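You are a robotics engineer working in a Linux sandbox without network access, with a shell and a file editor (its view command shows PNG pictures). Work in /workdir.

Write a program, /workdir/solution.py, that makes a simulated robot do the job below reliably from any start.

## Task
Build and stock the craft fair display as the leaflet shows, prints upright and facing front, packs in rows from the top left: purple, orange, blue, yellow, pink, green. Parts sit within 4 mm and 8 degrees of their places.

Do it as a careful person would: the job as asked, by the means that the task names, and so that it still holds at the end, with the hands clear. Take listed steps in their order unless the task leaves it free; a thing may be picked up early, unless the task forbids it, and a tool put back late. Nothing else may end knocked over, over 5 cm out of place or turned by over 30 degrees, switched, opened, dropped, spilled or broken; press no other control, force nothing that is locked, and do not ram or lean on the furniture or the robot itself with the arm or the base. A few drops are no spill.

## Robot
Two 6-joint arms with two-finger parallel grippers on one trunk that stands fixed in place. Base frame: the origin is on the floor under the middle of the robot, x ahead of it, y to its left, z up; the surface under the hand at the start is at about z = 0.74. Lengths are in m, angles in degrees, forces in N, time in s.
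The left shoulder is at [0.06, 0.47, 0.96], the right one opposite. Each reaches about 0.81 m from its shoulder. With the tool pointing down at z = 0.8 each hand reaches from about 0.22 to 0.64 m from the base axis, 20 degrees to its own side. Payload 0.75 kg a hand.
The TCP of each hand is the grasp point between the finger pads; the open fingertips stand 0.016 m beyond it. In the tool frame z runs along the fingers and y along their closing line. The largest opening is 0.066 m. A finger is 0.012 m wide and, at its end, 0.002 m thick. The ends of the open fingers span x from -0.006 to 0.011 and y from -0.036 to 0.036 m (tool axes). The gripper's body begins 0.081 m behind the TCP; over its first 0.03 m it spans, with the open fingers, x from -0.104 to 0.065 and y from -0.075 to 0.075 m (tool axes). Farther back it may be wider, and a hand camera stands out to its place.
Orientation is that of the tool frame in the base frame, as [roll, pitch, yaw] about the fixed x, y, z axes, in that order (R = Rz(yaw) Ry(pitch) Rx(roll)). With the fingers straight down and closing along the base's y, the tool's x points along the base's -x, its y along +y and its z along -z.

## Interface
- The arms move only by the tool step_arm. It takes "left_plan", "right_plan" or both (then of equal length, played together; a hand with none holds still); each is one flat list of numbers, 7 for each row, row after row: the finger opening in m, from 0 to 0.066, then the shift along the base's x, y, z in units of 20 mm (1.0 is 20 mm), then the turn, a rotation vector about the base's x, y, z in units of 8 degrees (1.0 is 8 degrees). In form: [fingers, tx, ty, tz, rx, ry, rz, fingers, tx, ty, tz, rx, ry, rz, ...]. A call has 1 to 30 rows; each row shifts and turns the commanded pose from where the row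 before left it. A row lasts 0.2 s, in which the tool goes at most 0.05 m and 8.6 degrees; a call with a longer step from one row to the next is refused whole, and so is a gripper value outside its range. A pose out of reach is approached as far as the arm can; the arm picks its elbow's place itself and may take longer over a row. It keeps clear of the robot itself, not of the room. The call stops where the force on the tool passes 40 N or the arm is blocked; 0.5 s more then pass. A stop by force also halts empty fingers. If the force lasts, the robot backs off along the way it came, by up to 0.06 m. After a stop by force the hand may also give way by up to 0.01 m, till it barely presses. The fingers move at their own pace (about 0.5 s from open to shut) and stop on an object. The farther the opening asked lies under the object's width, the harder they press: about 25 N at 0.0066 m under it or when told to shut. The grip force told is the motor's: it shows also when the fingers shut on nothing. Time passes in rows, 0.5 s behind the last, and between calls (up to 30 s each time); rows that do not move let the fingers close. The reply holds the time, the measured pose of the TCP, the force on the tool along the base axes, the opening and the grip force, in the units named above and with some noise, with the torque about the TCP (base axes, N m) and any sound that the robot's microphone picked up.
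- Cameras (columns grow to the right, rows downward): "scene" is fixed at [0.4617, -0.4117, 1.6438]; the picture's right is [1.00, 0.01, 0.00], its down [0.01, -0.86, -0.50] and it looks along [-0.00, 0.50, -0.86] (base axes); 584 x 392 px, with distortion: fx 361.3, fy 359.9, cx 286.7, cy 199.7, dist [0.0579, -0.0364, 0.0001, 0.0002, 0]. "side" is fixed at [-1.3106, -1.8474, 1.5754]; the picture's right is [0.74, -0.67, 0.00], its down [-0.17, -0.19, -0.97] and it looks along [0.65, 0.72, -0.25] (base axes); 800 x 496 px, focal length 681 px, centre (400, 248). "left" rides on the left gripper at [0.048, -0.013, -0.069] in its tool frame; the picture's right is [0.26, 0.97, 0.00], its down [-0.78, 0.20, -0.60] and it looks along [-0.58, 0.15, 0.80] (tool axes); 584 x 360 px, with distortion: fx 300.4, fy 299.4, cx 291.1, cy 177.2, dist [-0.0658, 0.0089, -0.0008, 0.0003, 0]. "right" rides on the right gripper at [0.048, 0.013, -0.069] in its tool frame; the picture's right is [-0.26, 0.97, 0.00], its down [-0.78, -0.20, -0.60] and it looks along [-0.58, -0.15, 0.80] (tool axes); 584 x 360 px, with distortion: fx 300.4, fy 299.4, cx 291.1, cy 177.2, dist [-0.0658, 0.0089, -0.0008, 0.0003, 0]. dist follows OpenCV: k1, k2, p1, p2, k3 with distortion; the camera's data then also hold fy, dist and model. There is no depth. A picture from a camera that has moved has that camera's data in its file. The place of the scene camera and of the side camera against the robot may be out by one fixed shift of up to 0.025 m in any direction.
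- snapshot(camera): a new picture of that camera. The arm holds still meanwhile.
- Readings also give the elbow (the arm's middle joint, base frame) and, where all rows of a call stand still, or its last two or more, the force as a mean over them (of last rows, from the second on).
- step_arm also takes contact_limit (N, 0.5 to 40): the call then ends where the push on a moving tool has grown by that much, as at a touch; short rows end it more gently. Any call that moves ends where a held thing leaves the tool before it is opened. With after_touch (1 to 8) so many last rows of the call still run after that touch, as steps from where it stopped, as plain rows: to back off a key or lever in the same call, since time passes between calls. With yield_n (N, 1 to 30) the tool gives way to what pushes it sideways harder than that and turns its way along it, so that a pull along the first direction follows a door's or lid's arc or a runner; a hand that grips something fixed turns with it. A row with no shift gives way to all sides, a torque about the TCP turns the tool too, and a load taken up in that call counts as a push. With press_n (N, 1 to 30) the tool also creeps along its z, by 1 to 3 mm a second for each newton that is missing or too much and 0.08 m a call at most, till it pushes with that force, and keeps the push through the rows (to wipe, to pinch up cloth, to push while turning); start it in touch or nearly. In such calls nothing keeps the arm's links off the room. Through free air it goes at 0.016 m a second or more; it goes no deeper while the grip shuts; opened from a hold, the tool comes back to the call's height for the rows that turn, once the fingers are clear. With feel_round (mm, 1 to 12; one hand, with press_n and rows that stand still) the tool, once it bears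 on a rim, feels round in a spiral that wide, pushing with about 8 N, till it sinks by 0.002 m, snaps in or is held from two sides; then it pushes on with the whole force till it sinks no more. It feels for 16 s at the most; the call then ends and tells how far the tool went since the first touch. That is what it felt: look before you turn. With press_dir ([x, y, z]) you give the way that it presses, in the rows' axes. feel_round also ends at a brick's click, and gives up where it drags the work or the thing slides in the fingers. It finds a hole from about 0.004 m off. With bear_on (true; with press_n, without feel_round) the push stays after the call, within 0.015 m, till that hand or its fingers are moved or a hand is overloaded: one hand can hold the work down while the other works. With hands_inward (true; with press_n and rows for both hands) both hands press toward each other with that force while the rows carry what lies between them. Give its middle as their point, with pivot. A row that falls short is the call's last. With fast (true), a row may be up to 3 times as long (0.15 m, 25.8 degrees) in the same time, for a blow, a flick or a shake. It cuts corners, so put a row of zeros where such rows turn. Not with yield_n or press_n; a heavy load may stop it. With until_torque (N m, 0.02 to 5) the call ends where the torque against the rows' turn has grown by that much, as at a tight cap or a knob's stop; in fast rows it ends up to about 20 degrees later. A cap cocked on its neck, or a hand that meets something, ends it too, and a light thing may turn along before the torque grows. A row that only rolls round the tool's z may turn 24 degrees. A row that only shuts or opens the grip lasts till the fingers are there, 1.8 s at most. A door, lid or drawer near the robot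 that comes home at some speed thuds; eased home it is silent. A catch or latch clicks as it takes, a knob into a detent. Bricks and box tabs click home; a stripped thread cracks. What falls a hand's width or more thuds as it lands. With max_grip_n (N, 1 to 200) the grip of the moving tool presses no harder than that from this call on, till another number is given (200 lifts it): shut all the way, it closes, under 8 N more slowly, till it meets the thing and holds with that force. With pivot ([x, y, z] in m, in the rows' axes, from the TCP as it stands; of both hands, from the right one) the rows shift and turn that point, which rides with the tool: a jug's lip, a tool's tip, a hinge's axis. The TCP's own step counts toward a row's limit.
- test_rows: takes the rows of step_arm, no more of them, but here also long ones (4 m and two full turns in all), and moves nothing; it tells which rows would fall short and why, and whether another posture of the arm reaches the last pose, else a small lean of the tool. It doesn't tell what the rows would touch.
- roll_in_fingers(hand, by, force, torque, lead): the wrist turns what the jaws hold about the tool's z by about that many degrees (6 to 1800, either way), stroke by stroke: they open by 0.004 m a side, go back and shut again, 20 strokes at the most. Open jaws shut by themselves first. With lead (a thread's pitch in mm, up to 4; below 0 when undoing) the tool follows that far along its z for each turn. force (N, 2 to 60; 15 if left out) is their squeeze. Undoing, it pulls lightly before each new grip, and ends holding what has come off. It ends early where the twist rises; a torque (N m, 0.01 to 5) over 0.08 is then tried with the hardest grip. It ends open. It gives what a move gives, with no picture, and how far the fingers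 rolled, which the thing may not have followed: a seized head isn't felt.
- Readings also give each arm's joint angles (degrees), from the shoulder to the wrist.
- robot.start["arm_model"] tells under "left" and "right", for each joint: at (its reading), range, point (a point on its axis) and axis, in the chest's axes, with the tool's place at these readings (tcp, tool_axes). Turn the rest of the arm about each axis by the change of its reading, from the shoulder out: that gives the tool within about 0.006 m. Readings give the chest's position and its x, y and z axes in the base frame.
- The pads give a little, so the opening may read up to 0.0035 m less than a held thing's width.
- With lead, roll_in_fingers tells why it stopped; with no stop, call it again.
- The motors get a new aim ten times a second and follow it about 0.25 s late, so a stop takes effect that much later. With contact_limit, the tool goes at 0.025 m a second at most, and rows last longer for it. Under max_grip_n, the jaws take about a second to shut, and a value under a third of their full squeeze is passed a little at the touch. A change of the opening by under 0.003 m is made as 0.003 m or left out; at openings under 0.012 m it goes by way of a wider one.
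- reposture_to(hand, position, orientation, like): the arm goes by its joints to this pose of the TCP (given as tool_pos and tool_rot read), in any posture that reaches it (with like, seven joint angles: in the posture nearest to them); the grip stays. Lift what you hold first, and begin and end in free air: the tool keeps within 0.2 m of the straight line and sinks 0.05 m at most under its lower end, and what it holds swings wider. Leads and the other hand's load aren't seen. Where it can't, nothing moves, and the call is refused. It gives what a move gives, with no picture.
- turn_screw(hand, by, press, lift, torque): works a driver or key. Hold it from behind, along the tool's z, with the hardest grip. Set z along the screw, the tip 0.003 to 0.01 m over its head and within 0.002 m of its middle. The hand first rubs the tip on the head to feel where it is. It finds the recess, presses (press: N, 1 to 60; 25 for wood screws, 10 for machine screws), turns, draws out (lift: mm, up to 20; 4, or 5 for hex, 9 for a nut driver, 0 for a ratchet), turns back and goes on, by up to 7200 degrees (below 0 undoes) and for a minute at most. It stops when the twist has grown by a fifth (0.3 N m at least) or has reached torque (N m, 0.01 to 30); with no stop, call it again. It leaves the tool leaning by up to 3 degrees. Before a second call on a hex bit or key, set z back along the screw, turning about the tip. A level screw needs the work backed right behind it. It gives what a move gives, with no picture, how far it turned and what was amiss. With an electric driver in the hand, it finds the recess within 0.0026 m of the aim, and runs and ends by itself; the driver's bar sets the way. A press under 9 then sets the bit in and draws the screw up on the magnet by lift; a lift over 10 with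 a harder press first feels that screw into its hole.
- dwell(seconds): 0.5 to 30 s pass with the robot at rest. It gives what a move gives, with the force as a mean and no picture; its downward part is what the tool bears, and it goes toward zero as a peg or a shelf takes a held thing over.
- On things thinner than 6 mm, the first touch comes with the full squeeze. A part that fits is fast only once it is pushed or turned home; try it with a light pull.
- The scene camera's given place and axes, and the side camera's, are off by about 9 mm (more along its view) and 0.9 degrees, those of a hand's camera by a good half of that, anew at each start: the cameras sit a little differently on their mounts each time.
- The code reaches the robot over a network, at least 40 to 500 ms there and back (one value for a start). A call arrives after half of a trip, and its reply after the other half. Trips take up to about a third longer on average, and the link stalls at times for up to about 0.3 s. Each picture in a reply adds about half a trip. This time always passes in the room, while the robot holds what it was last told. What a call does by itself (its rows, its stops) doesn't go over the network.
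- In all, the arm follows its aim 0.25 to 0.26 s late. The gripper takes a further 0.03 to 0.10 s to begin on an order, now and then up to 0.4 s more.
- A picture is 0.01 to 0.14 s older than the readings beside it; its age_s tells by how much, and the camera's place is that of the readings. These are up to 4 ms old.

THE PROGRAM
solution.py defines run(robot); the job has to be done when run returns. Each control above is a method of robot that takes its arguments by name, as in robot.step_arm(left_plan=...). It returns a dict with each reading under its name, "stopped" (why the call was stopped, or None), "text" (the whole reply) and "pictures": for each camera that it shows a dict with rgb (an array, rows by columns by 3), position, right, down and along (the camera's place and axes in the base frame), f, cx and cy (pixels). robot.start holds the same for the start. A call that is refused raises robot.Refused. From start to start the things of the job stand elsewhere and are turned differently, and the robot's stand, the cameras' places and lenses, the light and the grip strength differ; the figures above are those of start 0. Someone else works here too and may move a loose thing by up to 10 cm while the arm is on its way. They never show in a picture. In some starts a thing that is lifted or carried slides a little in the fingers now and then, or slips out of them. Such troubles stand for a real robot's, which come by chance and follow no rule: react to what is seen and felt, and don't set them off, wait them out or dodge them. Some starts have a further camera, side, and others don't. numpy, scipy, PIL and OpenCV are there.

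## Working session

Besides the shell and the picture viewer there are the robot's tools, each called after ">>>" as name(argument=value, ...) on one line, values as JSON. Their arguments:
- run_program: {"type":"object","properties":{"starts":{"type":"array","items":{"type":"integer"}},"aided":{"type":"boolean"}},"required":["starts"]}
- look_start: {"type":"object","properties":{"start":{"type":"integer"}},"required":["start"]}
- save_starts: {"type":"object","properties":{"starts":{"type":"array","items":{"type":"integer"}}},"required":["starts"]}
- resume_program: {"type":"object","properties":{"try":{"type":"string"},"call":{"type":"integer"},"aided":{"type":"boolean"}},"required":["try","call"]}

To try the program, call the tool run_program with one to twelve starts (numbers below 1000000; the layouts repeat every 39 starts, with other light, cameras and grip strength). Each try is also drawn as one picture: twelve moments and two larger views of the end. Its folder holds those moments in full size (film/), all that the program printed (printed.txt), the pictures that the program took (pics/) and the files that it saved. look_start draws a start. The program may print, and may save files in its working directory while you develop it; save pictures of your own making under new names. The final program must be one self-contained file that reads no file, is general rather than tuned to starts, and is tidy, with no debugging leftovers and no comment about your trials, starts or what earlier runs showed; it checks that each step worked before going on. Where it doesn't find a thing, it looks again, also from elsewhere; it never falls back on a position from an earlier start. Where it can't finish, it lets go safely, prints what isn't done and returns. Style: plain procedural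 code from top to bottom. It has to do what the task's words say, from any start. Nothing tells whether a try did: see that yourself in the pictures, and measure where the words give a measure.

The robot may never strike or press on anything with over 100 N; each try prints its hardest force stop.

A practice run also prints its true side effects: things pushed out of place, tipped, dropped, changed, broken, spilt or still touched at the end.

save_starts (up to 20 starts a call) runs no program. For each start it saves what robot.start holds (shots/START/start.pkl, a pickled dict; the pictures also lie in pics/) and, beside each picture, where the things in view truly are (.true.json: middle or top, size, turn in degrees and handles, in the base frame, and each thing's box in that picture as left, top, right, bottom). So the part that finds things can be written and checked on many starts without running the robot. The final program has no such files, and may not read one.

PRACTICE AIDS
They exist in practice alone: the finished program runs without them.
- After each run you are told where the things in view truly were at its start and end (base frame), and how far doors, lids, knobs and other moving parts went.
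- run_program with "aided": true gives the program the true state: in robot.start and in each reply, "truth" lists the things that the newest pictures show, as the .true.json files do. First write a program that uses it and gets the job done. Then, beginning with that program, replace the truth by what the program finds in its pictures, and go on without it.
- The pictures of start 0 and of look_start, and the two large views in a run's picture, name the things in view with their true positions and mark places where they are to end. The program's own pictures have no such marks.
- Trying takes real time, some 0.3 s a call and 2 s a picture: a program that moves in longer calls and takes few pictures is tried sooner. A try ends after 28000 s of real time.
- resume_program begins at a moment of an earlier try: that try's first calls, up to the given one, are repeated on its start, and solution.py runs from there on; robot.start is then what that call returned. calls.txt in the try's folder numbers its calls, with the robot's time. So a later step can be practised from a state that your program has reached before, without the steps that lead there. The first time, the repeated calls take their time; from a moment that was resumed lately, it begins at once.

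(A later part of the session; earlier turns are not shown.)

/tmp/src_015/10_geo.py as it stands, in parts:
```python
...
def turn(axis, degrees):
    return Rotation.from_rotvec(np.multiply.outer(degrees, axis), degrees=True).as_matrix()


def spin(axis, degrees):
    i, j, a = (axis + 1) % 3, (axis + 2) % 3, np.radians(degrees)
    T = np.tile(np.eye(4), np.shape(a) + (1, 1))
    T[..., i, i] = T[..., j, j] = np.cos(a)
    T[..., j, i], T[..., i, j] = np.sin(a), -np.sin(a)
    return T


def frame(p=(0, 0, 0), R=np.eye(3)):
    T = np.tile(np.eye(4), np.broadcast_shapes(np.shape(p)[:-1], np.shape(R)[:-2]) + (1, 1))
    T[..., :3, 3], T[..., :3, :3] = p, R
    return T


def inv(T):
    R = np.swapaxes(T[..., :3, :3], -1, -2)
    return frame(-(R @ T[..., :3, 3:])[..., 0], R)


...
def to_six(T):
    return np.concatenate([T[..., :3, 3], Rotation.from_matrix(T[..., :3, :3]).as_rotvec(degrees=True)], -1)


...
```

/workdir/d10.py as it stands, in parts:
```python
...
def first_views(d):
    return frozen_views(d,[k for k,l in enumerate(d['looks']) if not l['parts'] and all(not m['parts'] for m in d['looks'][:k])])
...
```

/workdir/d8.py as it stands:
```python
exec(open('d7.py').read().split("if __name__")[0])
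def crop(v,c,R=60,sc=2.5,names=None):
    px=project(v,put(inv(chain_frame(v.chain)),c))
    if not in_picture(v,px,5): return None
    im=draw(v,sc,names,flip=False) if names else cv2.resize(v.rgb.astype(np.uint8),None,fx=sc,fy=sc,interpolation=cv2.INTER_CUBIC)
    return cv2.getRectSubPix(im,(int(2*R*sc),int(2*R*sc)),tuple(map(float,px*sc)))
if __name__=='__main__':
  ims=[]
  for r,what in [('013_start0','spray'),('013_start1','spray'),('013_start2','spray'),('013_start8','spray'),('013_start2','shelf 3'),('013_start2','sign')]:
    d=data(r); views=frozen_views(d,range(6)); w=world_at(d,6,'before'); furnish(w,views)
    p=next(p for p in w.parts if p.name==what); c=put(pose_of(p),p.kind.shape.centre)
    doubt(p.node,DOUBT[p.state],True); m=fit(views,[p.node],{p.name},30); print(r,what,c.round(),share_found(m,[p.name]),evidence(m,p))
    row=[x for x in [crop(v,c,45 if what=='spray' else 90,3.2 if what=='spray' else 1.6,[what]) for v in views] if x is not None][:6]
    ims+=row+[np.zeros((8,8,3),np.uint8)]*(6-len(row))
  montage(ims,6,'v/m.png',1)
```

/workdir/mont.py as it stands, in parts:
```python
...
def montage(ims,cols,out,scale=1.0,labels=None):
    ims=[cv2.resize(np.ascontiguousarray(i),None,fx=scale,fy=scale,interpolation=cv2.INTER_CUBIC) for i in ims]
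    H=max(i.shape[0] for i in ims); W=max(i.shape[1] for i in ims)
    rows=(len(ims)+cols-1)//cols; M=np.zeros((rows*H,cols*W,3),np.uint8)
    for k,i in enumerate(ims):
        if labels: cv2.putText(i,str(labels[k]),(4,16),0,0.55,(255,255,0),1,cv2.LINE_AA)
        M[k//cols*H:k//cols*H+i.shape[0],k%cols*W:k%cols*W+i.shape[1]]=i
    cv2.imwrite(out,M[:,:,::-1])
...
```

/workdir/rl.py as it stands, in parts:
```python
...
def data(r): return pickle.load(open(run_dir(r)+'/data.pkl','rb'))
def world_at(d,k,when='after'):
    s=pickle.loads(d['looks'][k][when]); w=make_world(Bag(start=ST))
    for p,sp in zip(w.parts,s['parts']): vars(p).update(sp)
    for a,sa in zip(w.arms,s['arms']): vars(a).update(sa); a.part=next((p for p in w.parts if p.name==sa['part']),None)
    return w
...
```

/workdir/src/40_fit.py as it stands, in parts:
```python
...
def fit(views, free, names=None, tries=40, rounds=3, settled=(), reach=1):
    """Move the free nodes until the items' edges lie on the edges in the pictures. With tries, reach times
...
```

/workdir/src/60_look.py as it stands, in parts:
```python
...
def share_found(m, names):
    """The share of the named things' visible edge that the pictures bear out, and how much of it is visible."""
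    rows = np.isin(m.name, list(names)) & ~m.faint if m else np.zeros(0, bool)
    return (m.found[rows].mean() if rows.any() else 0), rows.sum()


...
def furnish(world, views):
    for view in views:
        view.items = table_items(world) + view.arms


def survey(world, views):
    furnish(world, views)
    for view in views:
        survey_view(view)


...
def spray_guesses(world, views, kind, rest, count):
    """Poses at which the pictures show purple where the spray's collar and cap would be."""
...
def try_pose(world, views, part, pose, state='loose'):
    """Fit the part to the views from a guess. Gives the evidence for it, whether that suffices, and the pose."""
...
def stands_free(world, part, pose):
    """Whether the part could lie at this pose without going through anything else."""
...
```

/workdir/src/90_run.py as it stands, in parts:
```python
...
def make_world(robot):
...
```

>>> run_program(starts=[60,62,66,77,72,29,24,12,20,25,36,34])

```text
start 60: the program ran to its end; ended at 1244 s after 515 calls; force stops 0; side effects: none; picture: runs/017_start60/film.png
truly, at the start (base frame, m): stepped side middle [0.561, -0.149, 0.831], turned -90.0 degrees; stepped side middle [0.561, -0.197, 0.831], turned -90.0 degrees; slotted shelf middle [0.382, 0.353, 0.759], turned 83.0 degrees; slotted shelf middle [0.485, 0.368, 0.759], turned -90.0 degrees; slotted shelf middle [0.572, 0.423, 0.759], turned -73.0 degrees; navy sign middle [0.63, 0.366, 0.782], turned -90.0 degrees; pink sticker pack middle [0.62, -0.259, 0.781], turned -90.0 degrees; green sticker pack middle [0.43, -0.337, 0.781], turned -90.0 degrees; blue sticker pack middle [0.62, -0.337, 0.781], turned -90.0 degrees; yellow sticker pack middle [0.525, -0.259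, 0.781], turned -90.0 degrees; purple sticker pack middle [0.43, -0.259, 0.781], turned -90.0 degrees; orange sticker pack middle [0.525, -0.337, 0.781], turned -90.0 degrees; price tag middle [0.415, 0.186, 0.78], turned -90.0 degrees; purple tester spray middle [0.74, -0.185, 0.765], turned 0.0 degrees; display base middle [0.545, 0.056, 0.755], turned -90.0 degrees; display board middle [0.515, 0.056, 0.752], turned -90.0 degrees
truly, at the end (base frame, m): stepped side middle [0.546, -0.029, 0.831], turned -90.0 degrees; stepped side middle [0.546, 0.141, 0.831], turned -90.0 degrees; slotted shelf middle [0.574, 0.056, 0.828], turned 90.0 degrees; slotted shelf middle [0.498, 0.056, 0.78], turned -90.0 degrees; slotted shelf middle [0.535, 0.056, 0.804], turned -90.0 degrees; navy sign middle [0.605, 0.056, 0.908], turned -90.0 degrees; pink sticker pack middle [0.499, 0.096, 0.808], turned -90.0 degrees; green sticker pack middle [0.498, 0.017, 0.808], turned -90.0 degrees; blue sticker pack middle [0.535, 0.096, 0.832], turned -90.0 degrees; yellow sticker pack middle [0.536, 0.016, 0.832], turned -90.0 degrees; purple sticker pack middle [0.575, 0.095, 0.856], turned -90.0 degrees; orange sticker pack middle [0.574, 0.015, 0.856], turned -90.0 degrees; price tag middle [0.415, 0.186, 0.78], turned -90.0 degrees; purple tester spray middle [0.74, -0.185, 0.765], turned 0.0 degrees
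tester spray: the part is not found
tester spray: the part is not found
tester spray: the part is not found
tester spray: the part is not found
tester spray: the part is not found
tester spray: the part is not found
tester spray: the part is not found
Not done: tester spray, price tag
sim 1244 s, real 2206 s, cpu 463 s, from 02:04:59, calls 515, done 12

start 62: the program ran to its end; ended at 691 s after 382 calls; force stops 0; side effects: none; picture: runs/017_start62/film.png
truly, at the start (base frame, m): stepped side middle [0.511, -0.149, 0.831], turned -90.0 degrees; stepped side middle [0.511, -0.197, 0.831], turned -90.0 degrees; slotted shelf middle [0.367, 0.401, 0.759], turned -73.0 degrees; slotted shelf middle [0.435, 0.368, 0.759], turned -90.0 degrees; slotted shelf middle [0.63, 0.368, 0.758], turned 97.0 degrees; navy sign middle [0.58, 0.366, 0.782], turned -90.0 degrees; pink sticker pack middle [0.57, -0.259, 0.781], turned -90.0 degrees; green sticker pack middle [0.38, -0.337, 0.781], turned -90.0 degrees; blue sticker pack middle [0.57, -0.337, 0.781], turned -90.0 degrees; yellow sticker pack middle [0.475, -0.259, 0.781], turned -90.0 degrees; purple sticker pack middle [0.38, -0.259, 0.781], turned -90.0 degrees; orange sticker pack middle [0.475, -0.337, 0.781], turned -90.0 degrees; price tag middle [0.365, 0.186, 0.78], turned -90.0 degrees; purple tester spray middle [0.429, -0.239, 0.799], turned 92.0 degrees; display base middle [0.495, 0.056, 0.755], turned -90.0 degrees; display board middle [0.465, 0.056, 0.752], turned -90.0 degrees
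truly, at the end (base frame, m): stepped side middle [0.496, 0.141, 0.831], turned -90.0 degrees; stepped side middle [0.496, -0.029, 0.831], turned -90.0 degrees; slotted shelf middle [0.485, 0.055, 0.804], turned -90.0 degrees; slotted shelf middle [0.447, 0.057, 0.78], turned -90.0 degrees; slotted shelf middle [0.524, 0.057, 0.828], turned 90.0 degrees; navy sign middle [0.556, 0.055, 0.908], turned -90.0 degrees; pink sticker pack middle [0.448, 0.096, 0.808], turned -90.0 degrees; green sticker pack middle [0.448, 0.017, 0.808], turned -90.0 degrees; blue sticker pack middle [0.486, 0.095, 0.832], turned -90.0 degrees; yellow sticker pack middle [0.485, 0.016, 0.832], turned -90.0 degrees; purple sticker pack middle [0.525, 0.097, 0.856], turned -90.0 degrees; orange sticker pack middle [0.524, 0.017, 0.856], turned -90.0 degrees; price tag middle [0.448, 0.197, 0.78], turned -90.0 degrees; purple tester spray middle [0.453, -0.093, 0.803], turned -90.0 degrees
The display is built and stocked.
sim 691 s, real 1360 s, cpu 123 s, from 02:04:20, calls 382, done 14

start 66: the program ran to its end; ended at 743 s after 363 calls; force stops 0; side effects: none; picture: runs/017_start66/film.png
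truly, at the start (base frame, m): stepped side middle [0.511, -0.149, 0.831], turned -90.0 degrees; stepped side middle [0.511, -0.197, 0.831], turned -90.0 degrees; slotted shelf middle [0.38, 0.37, 0.759], turned -88.0 degrees; slotted shelf middle [0.314, 0.225, 0.759], turned -85.0 degrees; slotted shelf middle [0.631, 0.327, 0.758], turned -100.0 degrees; navy sign middle [0.58, 0.366, 0.782], turned -90.0 degrees; pink sticker pack middle [0.57, -0.259, 0.781], turned -90.0 degrees; green sticker pack middle [0.38, -0.337, 0.781], turned -90.0 degrees; blue sticker pack middle [0.57, -0.337, 0.781], turned -90.0 degrees; yellow sticker pack middle [0.475, -0.259, 0.781], turned -90.0 degrees; purple sticker pack middle [0.38, -0.259, 0.781], turned -90.0 degrees; orange sticker pack middle [0.475, -0.337, 0.781], turned -90.0 degrees; price tag middle [0.365, 0.186, 0.78], turned -90.0 degrees; purple tester spray middle [0.334, -0.252, 0.799], turned 32.0 degrees; display board middle [0.465, 0.056, 0.752], turned -90.0 degrees; display base middle [0.495, 0.056, 0.755], turned -90.0 degrees
truly, at the end (base frame, m): stepped side middle [0.496, 0.141, 0.831], turned -90.0 degrees; stepped side middle [0.496, -0.029, 0.831], turned -90.0 degrees; slotted shelf middle [0.448, 0.056, 0.78], turned -90.0 degrees; slotted shelf middle [0.485, 0.056, 0.804], turned -90.0 degrees; slotted shelf middle [0.523, 0.055, 0.828], turned -90.0 degrees; navy sign middle [0.556, 0.056, 0.908], turned -90.0 degrees; pink sticker pack middle [0.448, 0.095, 0.808], turned -90.0 degrees; green sticker pack middle [0.448, 0.016, 0.808], turned -90.0 degrees; blue sticker pack middle [0.486, 0.096, 0.832], turned -90.0 degrees; yellow sticker pack middle [0.486, 0.016, 0.832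], turned -90.0 degrees; purple sticker pack middle [0.524, 0.095, 0.856], turned -90.0 degrees; orange sticker pack middle [0.524, 0.016, 0.856], turned -91.0 degrees; price tag middle [0.447, 0.198, 0.78], turned -89.0 degrees; purple tester spray middle [0.453, -0.093, 0.803], turned -90.0 degrees
The display is built and stocked.
sim 743 s, real 1407 s, cpu 115 s, from 02:03:34, calls 363, done 14

start 77: the program ran to its end; ended at 702 s after 389 calls; force stops 0; side effects: none; picture: runs/017_start77/film.png
truly, at the start (base frame, m): stepped side middle [0.511, -0.149, 0.831], turned -90.0 degrees; stepped side middle [0.511, -0.197, 0.831], turned -90.0 degrees; slotted shelf middle [0.322, 0.171, 0.759], turned 84.0 degrees; slotted shelf middle [0.366, 0.391, 0.759], turned -128.0 degrees; slotted shelf middle [0.631, 0.313, 0.758], turned 79.0 degrees; navy sign middle [0.58, 0.366, 0.782], turned -90.0 degrees; pink sticker pack middle [0.57, -0.259, 0.781], turned -90.0 degrees; green sticker pack middle [0.38, -0.337, 0.781], turned -90.0 degrees; blue sticker pack middle [0.57, -0.337, 0.781], turned -90.0 degrees; yellow sticker pack middle [0.475, -0.259, 0.781], turned -90.0 degrees; purple sticker pack middle [0.38, -0.259, 0.781], turned -90.0 degrees; orange sticker pack middle [0.475, -0.337, 0.781], turned -90.0 degrees; price tag middle [0.365, 0.186, 0.78], turned -90.0 degrees; purple tester spray middle [0.384, -0.176, 0.799], turned 11.0 degrees; display base middle [0.495, 0.056, 0.755], turned -90.0 degrees; display board middle [0.465, 0.056, 0.752], turned -90.0 degrees
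truly, at the end (base frame, m): stepped side middle [0.496, 0.141, 0.831], turned -90.0 degrees; stepped side middle [0.496, -0.029, 0.831], turned -90.0 degrees; slotted shelf middle [0.486, 0.056, 0.804], turned -90.0 degrees; slotted shelf middle [0.448, 0.056, 0.78], turned -90.0 degrees; slotted shelf middle [0.524, 0.055, 0.828], turned 90.0 degrees; navy sign middle [0.556, 0.055, 0.908], turned -90.0 degrees; pink sticker pack middle [0.449, 0.096, 0.808], turned -90.0 degrees; green sticker pack middle [0.448, 0.017, 0.808], turned -90.0 degrees; blue sticker pack middle [0.486, 0.096, 0.832], turned -89.0 degrees; yellow sticker pack middle [0.486, 0.016, 0.832], turned -90.0 degrees; purple sticker pack middle [0.525, 0.095, 0.856], turned -90.0 degrees; orange sticker pack middle [0.524, 0.016, 0.856], turned -90.0 degrees; price tag middle [0.447, 0.198, 0.78], turned -89.0 degrees; purple tester spray middle [0.453, -0.093, 0.803], turned -91.0 degrees
left side: the side 2 has slipped out
The display is built and stocked.
sim 702 s, real 1383 s, cpu 142 s, from 02:04:20, calls 389, done 14

start 72: the program ran to its end; ended at 760 s after 397 calls; force stops 0; side effects: none; picture: runs/017_start72/film.png
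truly, at the start (base frame, m): stepped side middle [0.461, -0.099, 0.831], turned -90.0 degrees; stepped side middle [0.461, -0.147, 0.831], turned -90.0 degrees; slotted shelf middle [0.333, 0.39, 0.759], turned -88.0 degrees; slotted shelf middle [0.283, 0.32, 0.759], turned 94.0 degrees; slotted shelf middle [0.482, 0.461, 0.759], turned 101.0 degrees; navy sign middle [0.53, 0.416, 0.782], turned -90.0 degrees; pink sticker pack middle [0.52, -0.209, 0.781], turned -90.0 degrees; green sticker pack middle [0.33, -0.287, 0.781], turned -90.0 degrees; blue sticker pack middle [0.52, -0.287, 0.781], turned -90.0 degrees; yellow sticker pack middle [0.425, -0.209, 0.781], turned -90.0 degrees; purple sticker pack middle [0.33, -0.209, 0.781], turned -90.0 degrees; orange sticker pack middle [0.425, -0.287, 0.781], turned -90.0 degrees; price tag middle [0.315, 0.236, 0.78], turned -90.0 degrees; purple tester spray middle [0.565, 0.059, 0.799], turned 90.0 degrees; display base middle [0.445, 0.106, 0.755], turned -90.0 degrees; display board middle [0.415, 0.106, 0.752], turned -90.0 degrees
truly, at the end (base frame, m): stepped side middle [0.446, 0.021, 0.831], turned -90.0 degrees; stepped side middle [0.447, 0.191, 0.831], turned -90.0 degrees; slotted shelf middle [0.437, 0.106, 0.804], turned -90.0 degrees; slotted shelf middle [0.399, 0.105, 0.78], turned 90.0 degrees; slotted shelf middle [0.474, 0.105, 0.828], turned 90.0 degrees; navy sign middle [0.506, 0.106, 0.908], turned -90.0 degrees; pink sticker pack middle [0.399, 0.144, 0.808], turned -90.0 degrees; green sticker pack middle [0.399, 0.066, 0.808], turned -90.0 degrees; blue sticker pack middle [0.437, 0.145, 0.832], turned -90.0 degrees; yellow sticker pack middle [0.437, 0.067, 0.832], turned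 -90.0 degrees; purple sticker pack middle [0.475, 0.145, 0.856], turned -90.0 degrees; orange sticker pack middle [0.475, 0.066, 0.856], turned -90.0 degrees; price tag middle [0.398, 0.246, 0.78], turned -90.0 degrees; purple tester spray middle [0.404, -0.043, 0.803], turned -90.0 degrees
bottom shelf: something has been moved
The display is built and stocked.
sim 760 s, real 1441 s, cpu 151 s, from 02:05:05, calls 397, done 14

start 29: the program ran to its end; ended at 761 s after 382 calls; force stops 0; side effects: none; picture: runs/017_start29/film.png
truly, at the start (base frame, m): stepped side middle [0.511, -0.099, 0.831], turned -90.0 degrees; stepped side middle [0.511, -0.147, 0.831], turned -90.0 degrees; slotted shelf middle [0.338, 0.389, 0.759], turned -120.0 degrees; slotted shelf middle [0.5, 0.468, 0.759], turned -118.0 degrees; slotted shelf middle [0.623, 0.249, 0.759], turned -97.0 degrees; navy sign middle [0.58, 0.416, 0.782], turned -90.0 degrees; pink sticker pack middle [0.57, -0.209, 0.781], turned -90.0 degrees; green sticker pack middle [0.38, -0.287, 0.781], turned -90.0 degrees; blue sticker pack middle [0.57, -0.287, 0.781], turned -90.0 degrees; yellow sticker pack middle [0.475, -0.209, 0.781], turned -90.0 degrees; purple sticker pack middle [0.38, -0.209, 0.781], turned -90.0 degrees; orange sticker pack middle [0.475, -0.287, 0.781], turned -90.0 degrees; price tag middle [0.365, 0.236, 0.78], turned -90.0 degrees; purple tester spray middle [0.334, -0.097, 0.799], turned 18.0 degrees; display base middle [0.495, 0.106, 0.755], turned -90.0 degrees; display board middle [0.465, 0.106, 0.752], turned -90.0 degrees
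truly, at the end (base frame, m): stepped side middle [0.496, 0.021, 0.831], turned -90.0 degrees; stepped side middle [0.496, 0.191, 0.831], turned -90.0 degrees; slotted shelf middle [0.485, 0.105, 0.804], turned -90.0 degrees; slotted shelf middle [0.448, 0.106, 0.78], turned -90.0 degrees; slotted shelf middle [0.524, 0.105, 0.828], turned -90.0 degrees; navy sign middle [0.556, 0.105, 0.908], turned -90.0 degrees; pink sticker pack middle [0.449, 0.145, 0.808], turned -90.0 degrees; green sticker pack middle [0.448, 0.067, 0.808], turned -90.0 degrees; blue sticker pack middle [0.485, 0.145, 0.832], turned -90.0 degrees; yellow sticker pack middle [0.485, 0.065, 0.832], turned -90.0 degrees; purple sticker pack middle [0.525, 0.144, 0.856], turned -90.0 degrees; orange sticker pack middle [0.525, 0.064, 0.856], turned -90.0 degrees; price tag middle [0.447, 0.247, 0.78], turned -90.0 degrees; purple tester spray middle [0.453, -0.044, 0.803], turned -90.0 degrees
right side: the side 1 does not sit right
The display is built and stocked.
sim 761 s, real 1463 s, cpu 140 s, from 02:04:16, calls 382, done 14

start 24: the program ran to its end; ended at 914 s after 391 calls; force stops 0; side effects: none; picture: runs/017_start24/film.png
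truly, at the start (base frame, m): stepped side middle [0.511, -0.149, 0.831], turned -90.0 degrees; stepped side middle [0.511, -0.197, 0.831], turned -90.0 degrees; slotted shelf middle [0.33, 0.367, 0.759], turned 106.0 degrees; slotted shelf middle [0.622, 0.442, 0.759], turned 88.0 degrees; slotted shelf middle [0.528, 0.354, 0.759], turned -102.0 degrees; navy sign middle [0.58, 0.366, 0.782], turned -90.0 degrees; pink sticker pack middle [0.57, -0.259, 0.781], turned -90.0 degrees; green sticker pack middle [0.38, -0.337, 0.781], turned -90.0 degrees; blue sticker pack middle [0.57, -0.337, 0.781], turned -90.0 degrees; yellow sticker pack middle [0.475, -0.259, 0.781], turned -90.0 degrees; purple sticker pack middle [0.38, -0.259, 0.781], turned -90.0 degrees; orange sticker pack middle [0.475, -0.337, 0.781], turned -90.0 degrees; price tag middle [0.365, 0.186, 0.78], turned -90.0 degrees; purple tester spray middle [0.318, -0.12, 0.799], turned 71.0 degrees; display board middle [0.465, 0.056, 0.752], turned -90.0 degrees; display base middle [0.495, 0.056, 0.755], turned -90.0 degrees
truly, at the end (base frame, m): stepped side middle [0.496, -0.029, 0.831], turned -90.0 degrees; stepped side middle [0.496, 0.141, 0.831], turned -90.0 degrees; slotted shelf middle [0.447, 0.056, 0.78], turned 90.0 degrees; slotted shelf middle [0.524, 0.055, 0.828], turned 90.0 degrees; slotted shelf middle [0.486, 0.056, 0.804], turned 90.0 degrees; navy sign middle [0.556, 0.055, 0.908], turned -90.0 degrees; pink sticker pack middle [0.448, 0.095, 0.808], turned -90.0 degrees; green sticker pack middle [0.448, 0.017, 0.808], turned -90.0 degrees; blue sticker pack middle [0.486, 0.096, 0.832], turned -90.0 degrees; yellow sticker pack middle [0.486, 0.017, 0.832],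 turned -90.0 degrees; purple sticker pack middle [0.525, 0.094, 0.856], turned -90.0 degrees; orange sticker pack middle [0.525, 0.016, 0.856], turned -90.0 degrees; price tag middle [0.447, 0.196, 0.78], turned -90.0 degrees; purple tester spray middle [0.453, -0.093, 0.803], turned -91.0 degrees
Not done: bottom shelf
sim 914 s, real 1686 s, cpu 129 s, from 02:03:34, calls 391, done 14

start 12: the program ran to its end; ended at 751 s after 371 calls; force stops 0; side effects: none; picture: runs/017_start12/film.png
truly, at the start (base frame, m): stepped side middle [0.511, -0.149, 0.831], turned -90.0 degrees; stepped side middle [0.511, -0.197, 0.831], turned -90.0 degrees; slotted shelf middle [0.544, 0.398, 0.759], turned -89.0 degrees; slotted shelf middle [0.435, 0.368, 0.759], turned -90.0 degrees; slotted shelf middle [0.333, 0.372, 0.759], turned -85.0 degrees; navy sign middle [0.58, 0.366, 0.782], turned -90.0 degrees; pink sticker pack middle [0.57, -0.259, 0.781], turned -90.0 degrees; green sticker pack middle [0.38, -0.337, 0.781], turned -90.0 degrees; blue sticker pack middle [0.57, -0.337, 0.781], turned -90.0 degrees; yellow sticker pack middle [0.475, -0.259, 0.781], turned -90.0 degrees; purple sticker pack middle [0.38, -0.259, 0.781], turned -90.0 degrees; orange sticker pack middle [0.475, -0.337, 0.781], turned -90.0 degrees; price tag middle [0.365, 0.186, 0.78], turned -90.0 degrees; purple tester spray middle [0.317, -0.329, 0.799], turned 50.0 degrees; display board middle [0.465, 0.056, 0.752], turned -90.0 degrees; display base middle [0.495, 0.056, 0.755], turned -90.0 degrees
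truly, at the end (base frame, m): stepped side middle [0.496, 0.141, 0.831], turned -90.0 degrees; stepped side middle [0.496, -0.029, 0.831], turned -90.0 degrees; slotted shelf middle [0.524, 0.055, 0.828], turned -90.0 degrees; slotted shelf middle [0.448, 0.055, 0.78], turned -90.0 degrees; slotted shelf middle [0.486, 0.056, 0.804], turned -90.0 degrees; navy sign middle [0.556, 0.056, 0.908], turned -90.0 degrees; pink sticker pack middle [0.449, 0.094, 0.808], turned -90.0 degrees; green sticker pack middle [0.448, 0.016, 0.808], turned -90.0 degrees; blue sticker pack middle [0.487, 0.095, 0.832], turned -90.0 degrees; yellow sticker pack middle [0.487, 0.016, 0.832], turned -90.0 degrees; purple sticker pack middle [0.524, 0.095, 0.856], turned -90.0 degrees; orange sticker pack middle [0.524, 0.015, 0.856], turned -90.0 degrees; price tag middle [0.447, 0.197, 0.78], turned -90.0 degrees; purple tester spray middle [0.453, -0.094, 0.803], turned -91.0 degrees
The display is built and stocked.
sim 751 s, real 1408 s, cpu 121 s, from 02:05:04, calls 371, done 14

start 20: the program ran to its end; ended at 869 s after 433 calls; force stops 0; side effects: none; picture: runs/017_start20/film.png
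truly, at the start (base frame, m): stepped side middle [0.511, -0.149, 0.831], turned -90.0 degrees; stepped side middle [0.511, -0.197, 0.831], turned -90.0 degrees; slotted shelf middle [0.344, 0.334, 0.759], turned -112.0 degrees; slotted shelf middle [0.435, 0.368, 0.759], turned -90.0 degrees; slotted shelf middle [0.49, 0.366, 0.759], turned -92.0 degrees; navy sign middle [0.58, 0.366, 0.782], turned -90.0 degrees; pink sticker pack middle [0.57, -0.259, 0.781], turned -90.0 degrees; green sticker pack middle [0.38, -0.337, 0.781], turned -90.0 degrees; blue sticker pack middle [0.57, -0.337, 0.781], turned -90.0 degrees; yellow sticker pack middle [0.475, -0.259, 0.781], turned -90.0 degrees; purple sticker pack middle [0.38, -0.259, 0.781], turned -90.0 degrees; orange sticker pack middle [0.475, -0.337, 0.781], turned -90.0 degrees; price tag middle [0.365, 0.186, 0.78], turned -90.0 degrees; purple tester spray middle [0.628, -0.157, 0.799], turned 44.0 degrees; display board middle [0.465, 0.056, 0.752], turned -90.0 degrees; display base middle [0.495, 0.056, 0.755], turned -90.0 degrees
truly, at the end (base frame, m): stepped side middle [0.496, 0.141, 0.831], turned -90.0 degrees; stepped side middle [0.496, -0.029, 0.831], turned -90.0 degrees; slotted shelf middle [0.447, 0.055, 0.78], turned -90.0 degrees; slotted shelf middle [0.486, 0.056, 0.804], turned 90.0 degrees; slotted shelf middle [0.524, 0.057, 0.828], turned -90.0 degrees; navy sign middle [0.556, 0.055, 0.908], turned -90.0 degrees; pink sticker pack middle [0.448, 0.095, 0.808], turned -90.0 degrees; green sticker pack middle [0.448, 0.016, 0.808], turned -90.0 degrees; blue sticker pack middle [0.487, 0.096, 0.832], turned -90.0 degrees; yellow sticker pack middle [0.487, 0.016, 0.832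], turned -90.0 degrees; purple sticker pack middle [0.524, 0.096, 0.856], turned -90.0 degrees; orange sticker pack middle [0.525, 0.017, 0.856], turned -90.0 degrees; price tag middle [0.447, 0.197, 0.78], turned -90.0 degrees; purple tester spray middle [0.454, -0.093, 0.803], turned -90.0 degrees
bottom shelf: the shelf 1 has slipped out
bottom shelf: the shelf 2 is not seen where it was
middle shelf: the shelf 2 needs another grip
sign: the sign is not seen where it was
The display is built and stocked.
sim 868 s, real 1697 s, cpu 168 s, from 02:03:26, calls 433, done 14

start 25: the program ran to its end; ended at 633 s after 363 calls; force stops 0; side effects: none; picture: runs/017_start25/film.png
truly, at the start (base frame, m): stepped side middle [0.461, -0.149, 0.831], turned -90.0 degrees; stepped side middle [0.461, -0.197, 0.831], turned -90.0 degrees; slotted shelf middle [0.31, 0.425, 0.759], turned -106.0 degrees; slotted shelf middle [0.385, 0.368, 0.759], turned -90.0 degrees; slotted shelf middle [0.44, 0.366, 0.759], turned -92.0 degrees; navy sign middle [0.53, 0.366, 0.782], turned -90.0 degrees; pink sticker pack middle [0.52, -0.259, 0.781], turned -90.0 degrees; green sticker pack middle [0.33, -0.337, 0.781], turned -90.0 degrees; blue sticker pack middle [0.52, -0.337, 0.781], turned -90.0 degrees; yellow sticker pack middle [0.425, -0.259, 0.781], turned -90.0 degrees; purple sticker pack middle [0.33, -0.259, 0.781], turned -90.0 degrees; orange sticker pack middle [0.425, -0.337, 0.781], turned -90.0 degrees; price tag middle [0.315, 0.186, 0.78], turned -90.0 degrees; purple tester spray middle [0.382, -0.273, 0.799], turned 51.0 degrees; display base middle [0.445, 0.056, 0.755], turned -90.0 degrees; display board middle [0.415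, 0.056, 0.752], turned -90.0 degrees
truly, at the end (base frame, m): stepped side middle [0.446, 0.141, 0.831], turned -90.0 degrees; stepped side middle [0.446, -0.029, 0.831], turned -90.0 degrees; slotted shelf middle [0.473, 0.056, 0.828], turned -90.0 degrees; slotted shelf middle [0.435, 0.056, 0.804], turned -90.0 degrees; slotted shelf middle [0.397, 0.057, 0.78], turned -90.0 degrees; navy sign middle [0.505, 0.056, 0.908], turned -90.0 degrees; pink sticker pack middle [0.398, 0.096, 0.808], turned -90.0 degrees; green sticker pack middle [0.398, 0.017, 0.808], turned -90.0 degrees; blue sticker pack middle [0.436, 0.095, 0.832], turned -90.0 degrees; yellow sticker pack middle [0.435, 0.017, 0.832], turned -90.0 degrees; purple sticker pack middle [0.473, 0.096, 0.856], turned -89.0 degrees; orange sticker pack middle [0.474, 0.016, 0.856], turned -90.0 degrees; price tag middle [0.397, 0.197, 0.78], turned -90.0 degrees; purple tester spray middle [0.403, -0.093, 0.803], turned -90.0 degrees
The display is built and stocked.
sim 633 s, real 1210 s, cpu 116 s, from 02:05:01, calls 363, done 14

start 36: the program ran to its end; ended at 657 s after 353 calls; force stops 0; side effects: none; picture: runs/017_start36/film.png
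truly, at the start (base frame, m): stepped side middle [0.511, -0.149, 0.831], turned -90.0 degrees; stepped side middle [0.511, -0.197, 0.831], turned -90.0 degrees; slotted shelf middle [0.357, 0.422, 0.759], turned -114.0 degrees; slotted shelf middle [0.435, 0.368, 0.759], turned -90.0 degrees; slotted shelf middle [0.49, 0.366, 0.759], turned -92.0 degrees; navy sign middle [0.58, 0.366, 0.782], turned -90.0 degrees; pink sticker pack middle [0.57, -0.259, 0.781], turned -90.0 degrees; green sticker pack middle [0.38, -0.337, 0.781], turned -90.0 degrees; blue sticker pack middle [0.57, -0.337, 0.781], turned -90.0 degrees; yellow sticker pack middle [0.475, -0.259, 0.781], turned -90.0 degrees; purple sticker pack middle [0.38, -0.259, 0.781], turned -90.0 degrees; orange sticker pack middle [0.475, -0.337, 0.781], turned -90.0 degrees; price tag middle [0.365, 0.186, 0.78], turned -90.0 degrees; purple tester spray middle [0.532, -0.267, 0.799], turned 1.0 degrees; display base middle [0.495, 0.056, 0.755], turned -90.0 degrees; display board middle [0.465, 0.056, 0.752], turned -90.0 degrees
truly, at the end (base frame, m): stepped side middle [0.496, 0.141, 0.831], turned -90.0 degrees; stepped side middle [0.496, -0.029, 0.831], turned -90.0 degrees; slotted shelf middle [0.524, 0.055, 0.828], turned -90.0 degrees; slotted shelf middle [0.486, 0.056, 0.804], turned -90.0 degrees; slotted shelf middle [0.448, 0.056, 0.78], turned -90.0 degrees; navy sign middle [0.556, 0.057, 0.908], turned -90.0 degrees; pink sticker pack middle [0.449, 0.095, 0.808], turned -90.0 degrees; green sticker pack middle [0.448, 0.017, 0.808], turned -90.0 degrees; blue sticker pack middle [0.487, 0.096, 0.832], turned -90.0 degrees; yellow sticker pack middle [0.487, 0.017, 0.832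], turned -90.0 degrees; purple sticker pack middle [0.524, 0.095, 0.856], turned -90.0 degrees; orange sticker pack middle [0.523, 0.015, 0.856], turned -90.0 degrees; price tag middle [0.447, 0.198, 0.78], turned -90.0 degrees; purple tester spray middle [0.454, -0.093, 0.803], turned -90.0 degrees
The display is built and stocked.
sim 657 s, real 1283 s, cpu 119 s, from 02:04:21, calls 353, done 14

start 34: the program ran to its end; ended at 864 s after 434 calls; force stops 0; side effects: none; picture: runs/017_start34/film.png
truly, at the start (base frame, m): stepped side middle [0.561, -0.149, 0.831], turned -90.0 degrees; stepped side middle [0.561, -0.197, 0.831], turned -90.0 degrees; slotted shelf middle [0.366, 0.433, 0.759], turned 67.0 degrees; slotted shelf middle [0.485, 0.368, 0.759], turned -90.0 degrees; slotted shelf middle [0.535, 0.42, 0.759], turned 93.0 degrees; navy sign middle [0.63, 0.366, 0.782], turned -90.0 degrees; pink sticker pack middle [0.62, -0.259, 0.781], turned -90.0 degrees; green sticker pack middle [0.43, -0.337, 0.781], turned -90.0 degrees; blue sticker pack middle [0.62, -0.337, 0.781], turned -90.0 degrees; yellow sticker pack middle [0.525, -0.259, 0.781], turned -90.0 degrees; purple sticker pack middle [0.43, -0.259, 0.781], turned -90.0 degrees; orange sticker pack middle [0.525, -0.337, 0.781], turned -90.0 degrees; price tag middle [0.415, 0.186, 0.78], turned -90.0 degrees; purple tester spray middle [0.472, -0.242, 0.799], turned -78.0 degrees; display base middle [0.545, 0.056, 0.755], turned -90.0 degrees; display board middle [0.515, 0.056, 0.752], turned -90.0 degrees
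truly, at the end (base frame, m): stepped side middle [0.546, -0.029, 0.831], turned -90.0 degrees; stepped side middle [0.546, 0.141, 0.831], turned -90.0 degrees; slotted shelf middle [0.574, 0.056, 0.828], turned 90.0 degrees; slotted shelf middle [0.498, 0.056, 0.78], turned -90.0 degrees; slotted shelf middle [0.536, 0.056, 0.804], turned 90.0 degrees; navy sign middle [0.606, 0.056, 0.908], turned -90.0 degrees; pink sticker pack middle [0.498, 0.096, 0.808], turned -90.0 degrees; green sticker pack middle [0.498, 0.016, 0.808], turned -90.0 degrees; blue sticker pack middle [0.537, 0.095, 0.832], turned -90.0 degrees; yellow sticker pack middle [0.537, 0.016, 0.832], turned -90.0 degrees; purple sticker pack middle [0.575, 0.096, 0.856], turned -90.0 degrees; orange sticker pack middle [0.574, 0.017, 0.856], turned -90.0 degrees; price tag middle [0.498, 0.197, 0.78], turned -89.0 degrees; purple tester spray middle [0.503, -0.094, 0.803], turned -91.0 degrees
top shelf: the shelf 3 does not go in
sign: the sign is not seen in the hand
The display is built and stocked.
sim 864 s, real 1748 s, cpu 144 s, from 02:03:33, calls 434, done 14
```

```bash
cd /workdir && export OMP_NUM_THREADS=1; cat > d22.py <<'EOF'
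exec(open('d10.py').read().split("if __name__=='__main__':\n  ims=[]\n  for r in sys")[0])
ims=[]
for r in ['016_start21','017_start60']:
    d=data(r); views=first_views(d); w=make_world(Bag(start=ST))
    for a,b in zip(w.arms,world_at(d,3).arms): a.first_base=b.first_base
    survey(w,views); p=next(p for p in w.parts if p.name=='spray'); c=np.array([195,-241,17.])
    for rest in p.kind.rests[1]:
        G=spray_guesses(w,views,p.kind,rest,2); F=sorted([try_pose(w,views,p,g) for g in G],key=lambda f:-f[0]); print(len(G),[(round(f[0]),f[1],stands_free(w,p,f[2]),f[2][:3,3].round()) for f in F[:2]])
    T=frame(c,turn(Z,180))@spin(1,-90)@frame((-7.7,0,-51))
    e,ok,T2,_=try_pose(w,views,p,T); p.state='loose'; furnish(w,views); m=fit(views,[p.node],{p.name},0); print(e,ok,to_six(inv(T)@T2),share_found(m,[p.name]))
    row=[x for x in [crop(v,c,50,3.3,['spray']) for v in views] if x is not None][:8]; ims+=row+[np.zeros((8,8,3),np.uint8)]*(-len(row)%4)
montage(ims,4,'v/m.png',1)
EOF
python d22.py
```

```text
16 [(38, np.False_, True, array([ 145., -242.,    9.])), (-32, np.False_, True, array([ 311., -243.,    8.]))]
16 [(20, np.False_, True, array([ 145., -242.,   10.])), (-42, np.False_, True, array([ 312., -247.,    8.]))]
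16 [(14, np.False_, True, array([ 145., -242.,    9.])), (-42, np.False_, True, array([ 311., -240.,    7.]))]
44.5 False [-0.07  1.    0.72  0.81 -1.07 -0.99] (np.float64(0.6065573770491803), np.int64(305))
16 [(6, np.False_, True, array([ 145., -241.,    8.])), (-52, np.False_, True, array([ 312., -238.,    9.]))]
16 [(-2, np.False_, True, array([ 145., -241.,    8.])), (-61, np.False_, True, array([ 262., -169.,    9.]))]
16 [(-21, np.False_, True, array([ 145., -241.,    8.])), (-46, np.False_, True, array([ 311., -232.,   12.]))]
11.5 False [-1.46  0.15  1.12  1.02  0.1   2.76] (np.float64(0.5638766519823789), np.int64(227))
```

View /workdir/v/m.png

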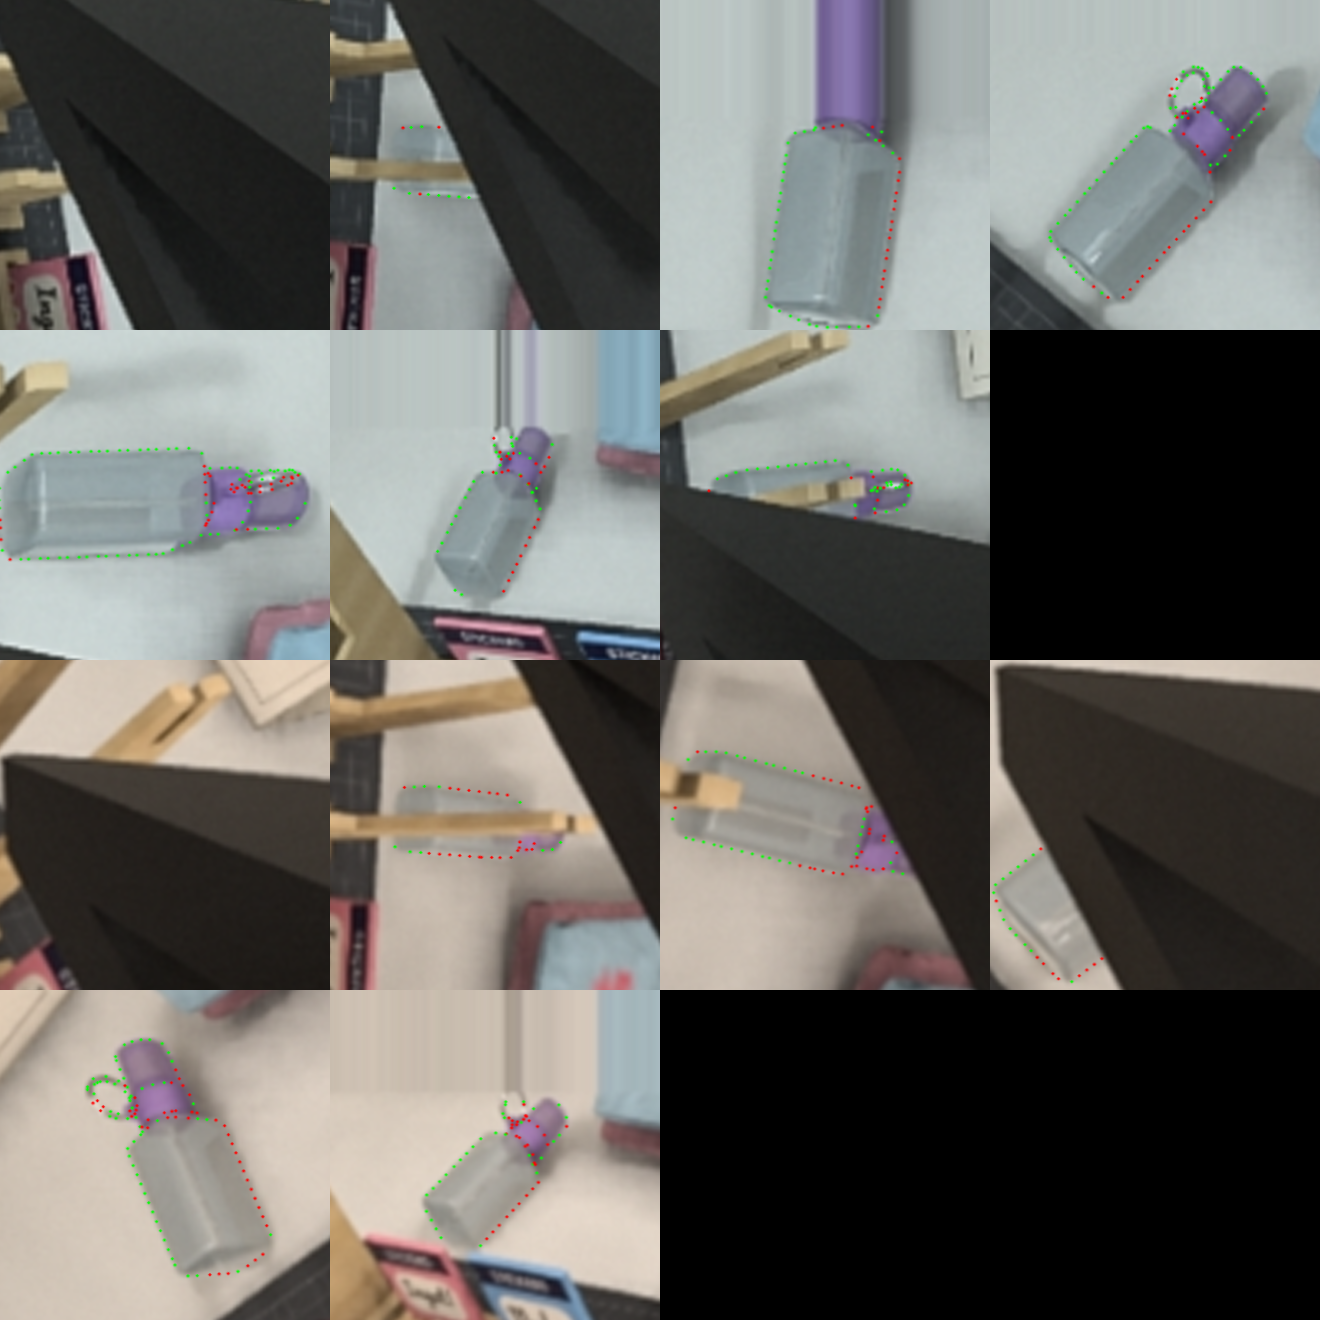

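```bash
cd /workdir && wc -l src/* && ls runs | tail -30
```

```text
    83 src/10_geo.py
   174 src/20_shape.py
   222 src/30_kit.py
   231 src/40_fit.py
   212 src/50_arm.py
   404 src/60_look.py
   385 src/70_plan.py
   237 src/80_skill.py
   303 src/90_run.py
  2251 total
015_start3
015_start4
015_start5
015_start6
015_start7
015_start8
016_start11
016_start15
016_start17
016_start21
016_start23
016_start26
016_start27
016_start28
016_start32
016_start33
016_start38
016_start9
017_start12
017_start20
017_start24
017_start25
017_start29
017_start34
017_start36
017_start60
017_start62
017_start66
017_start72
017_start77
```

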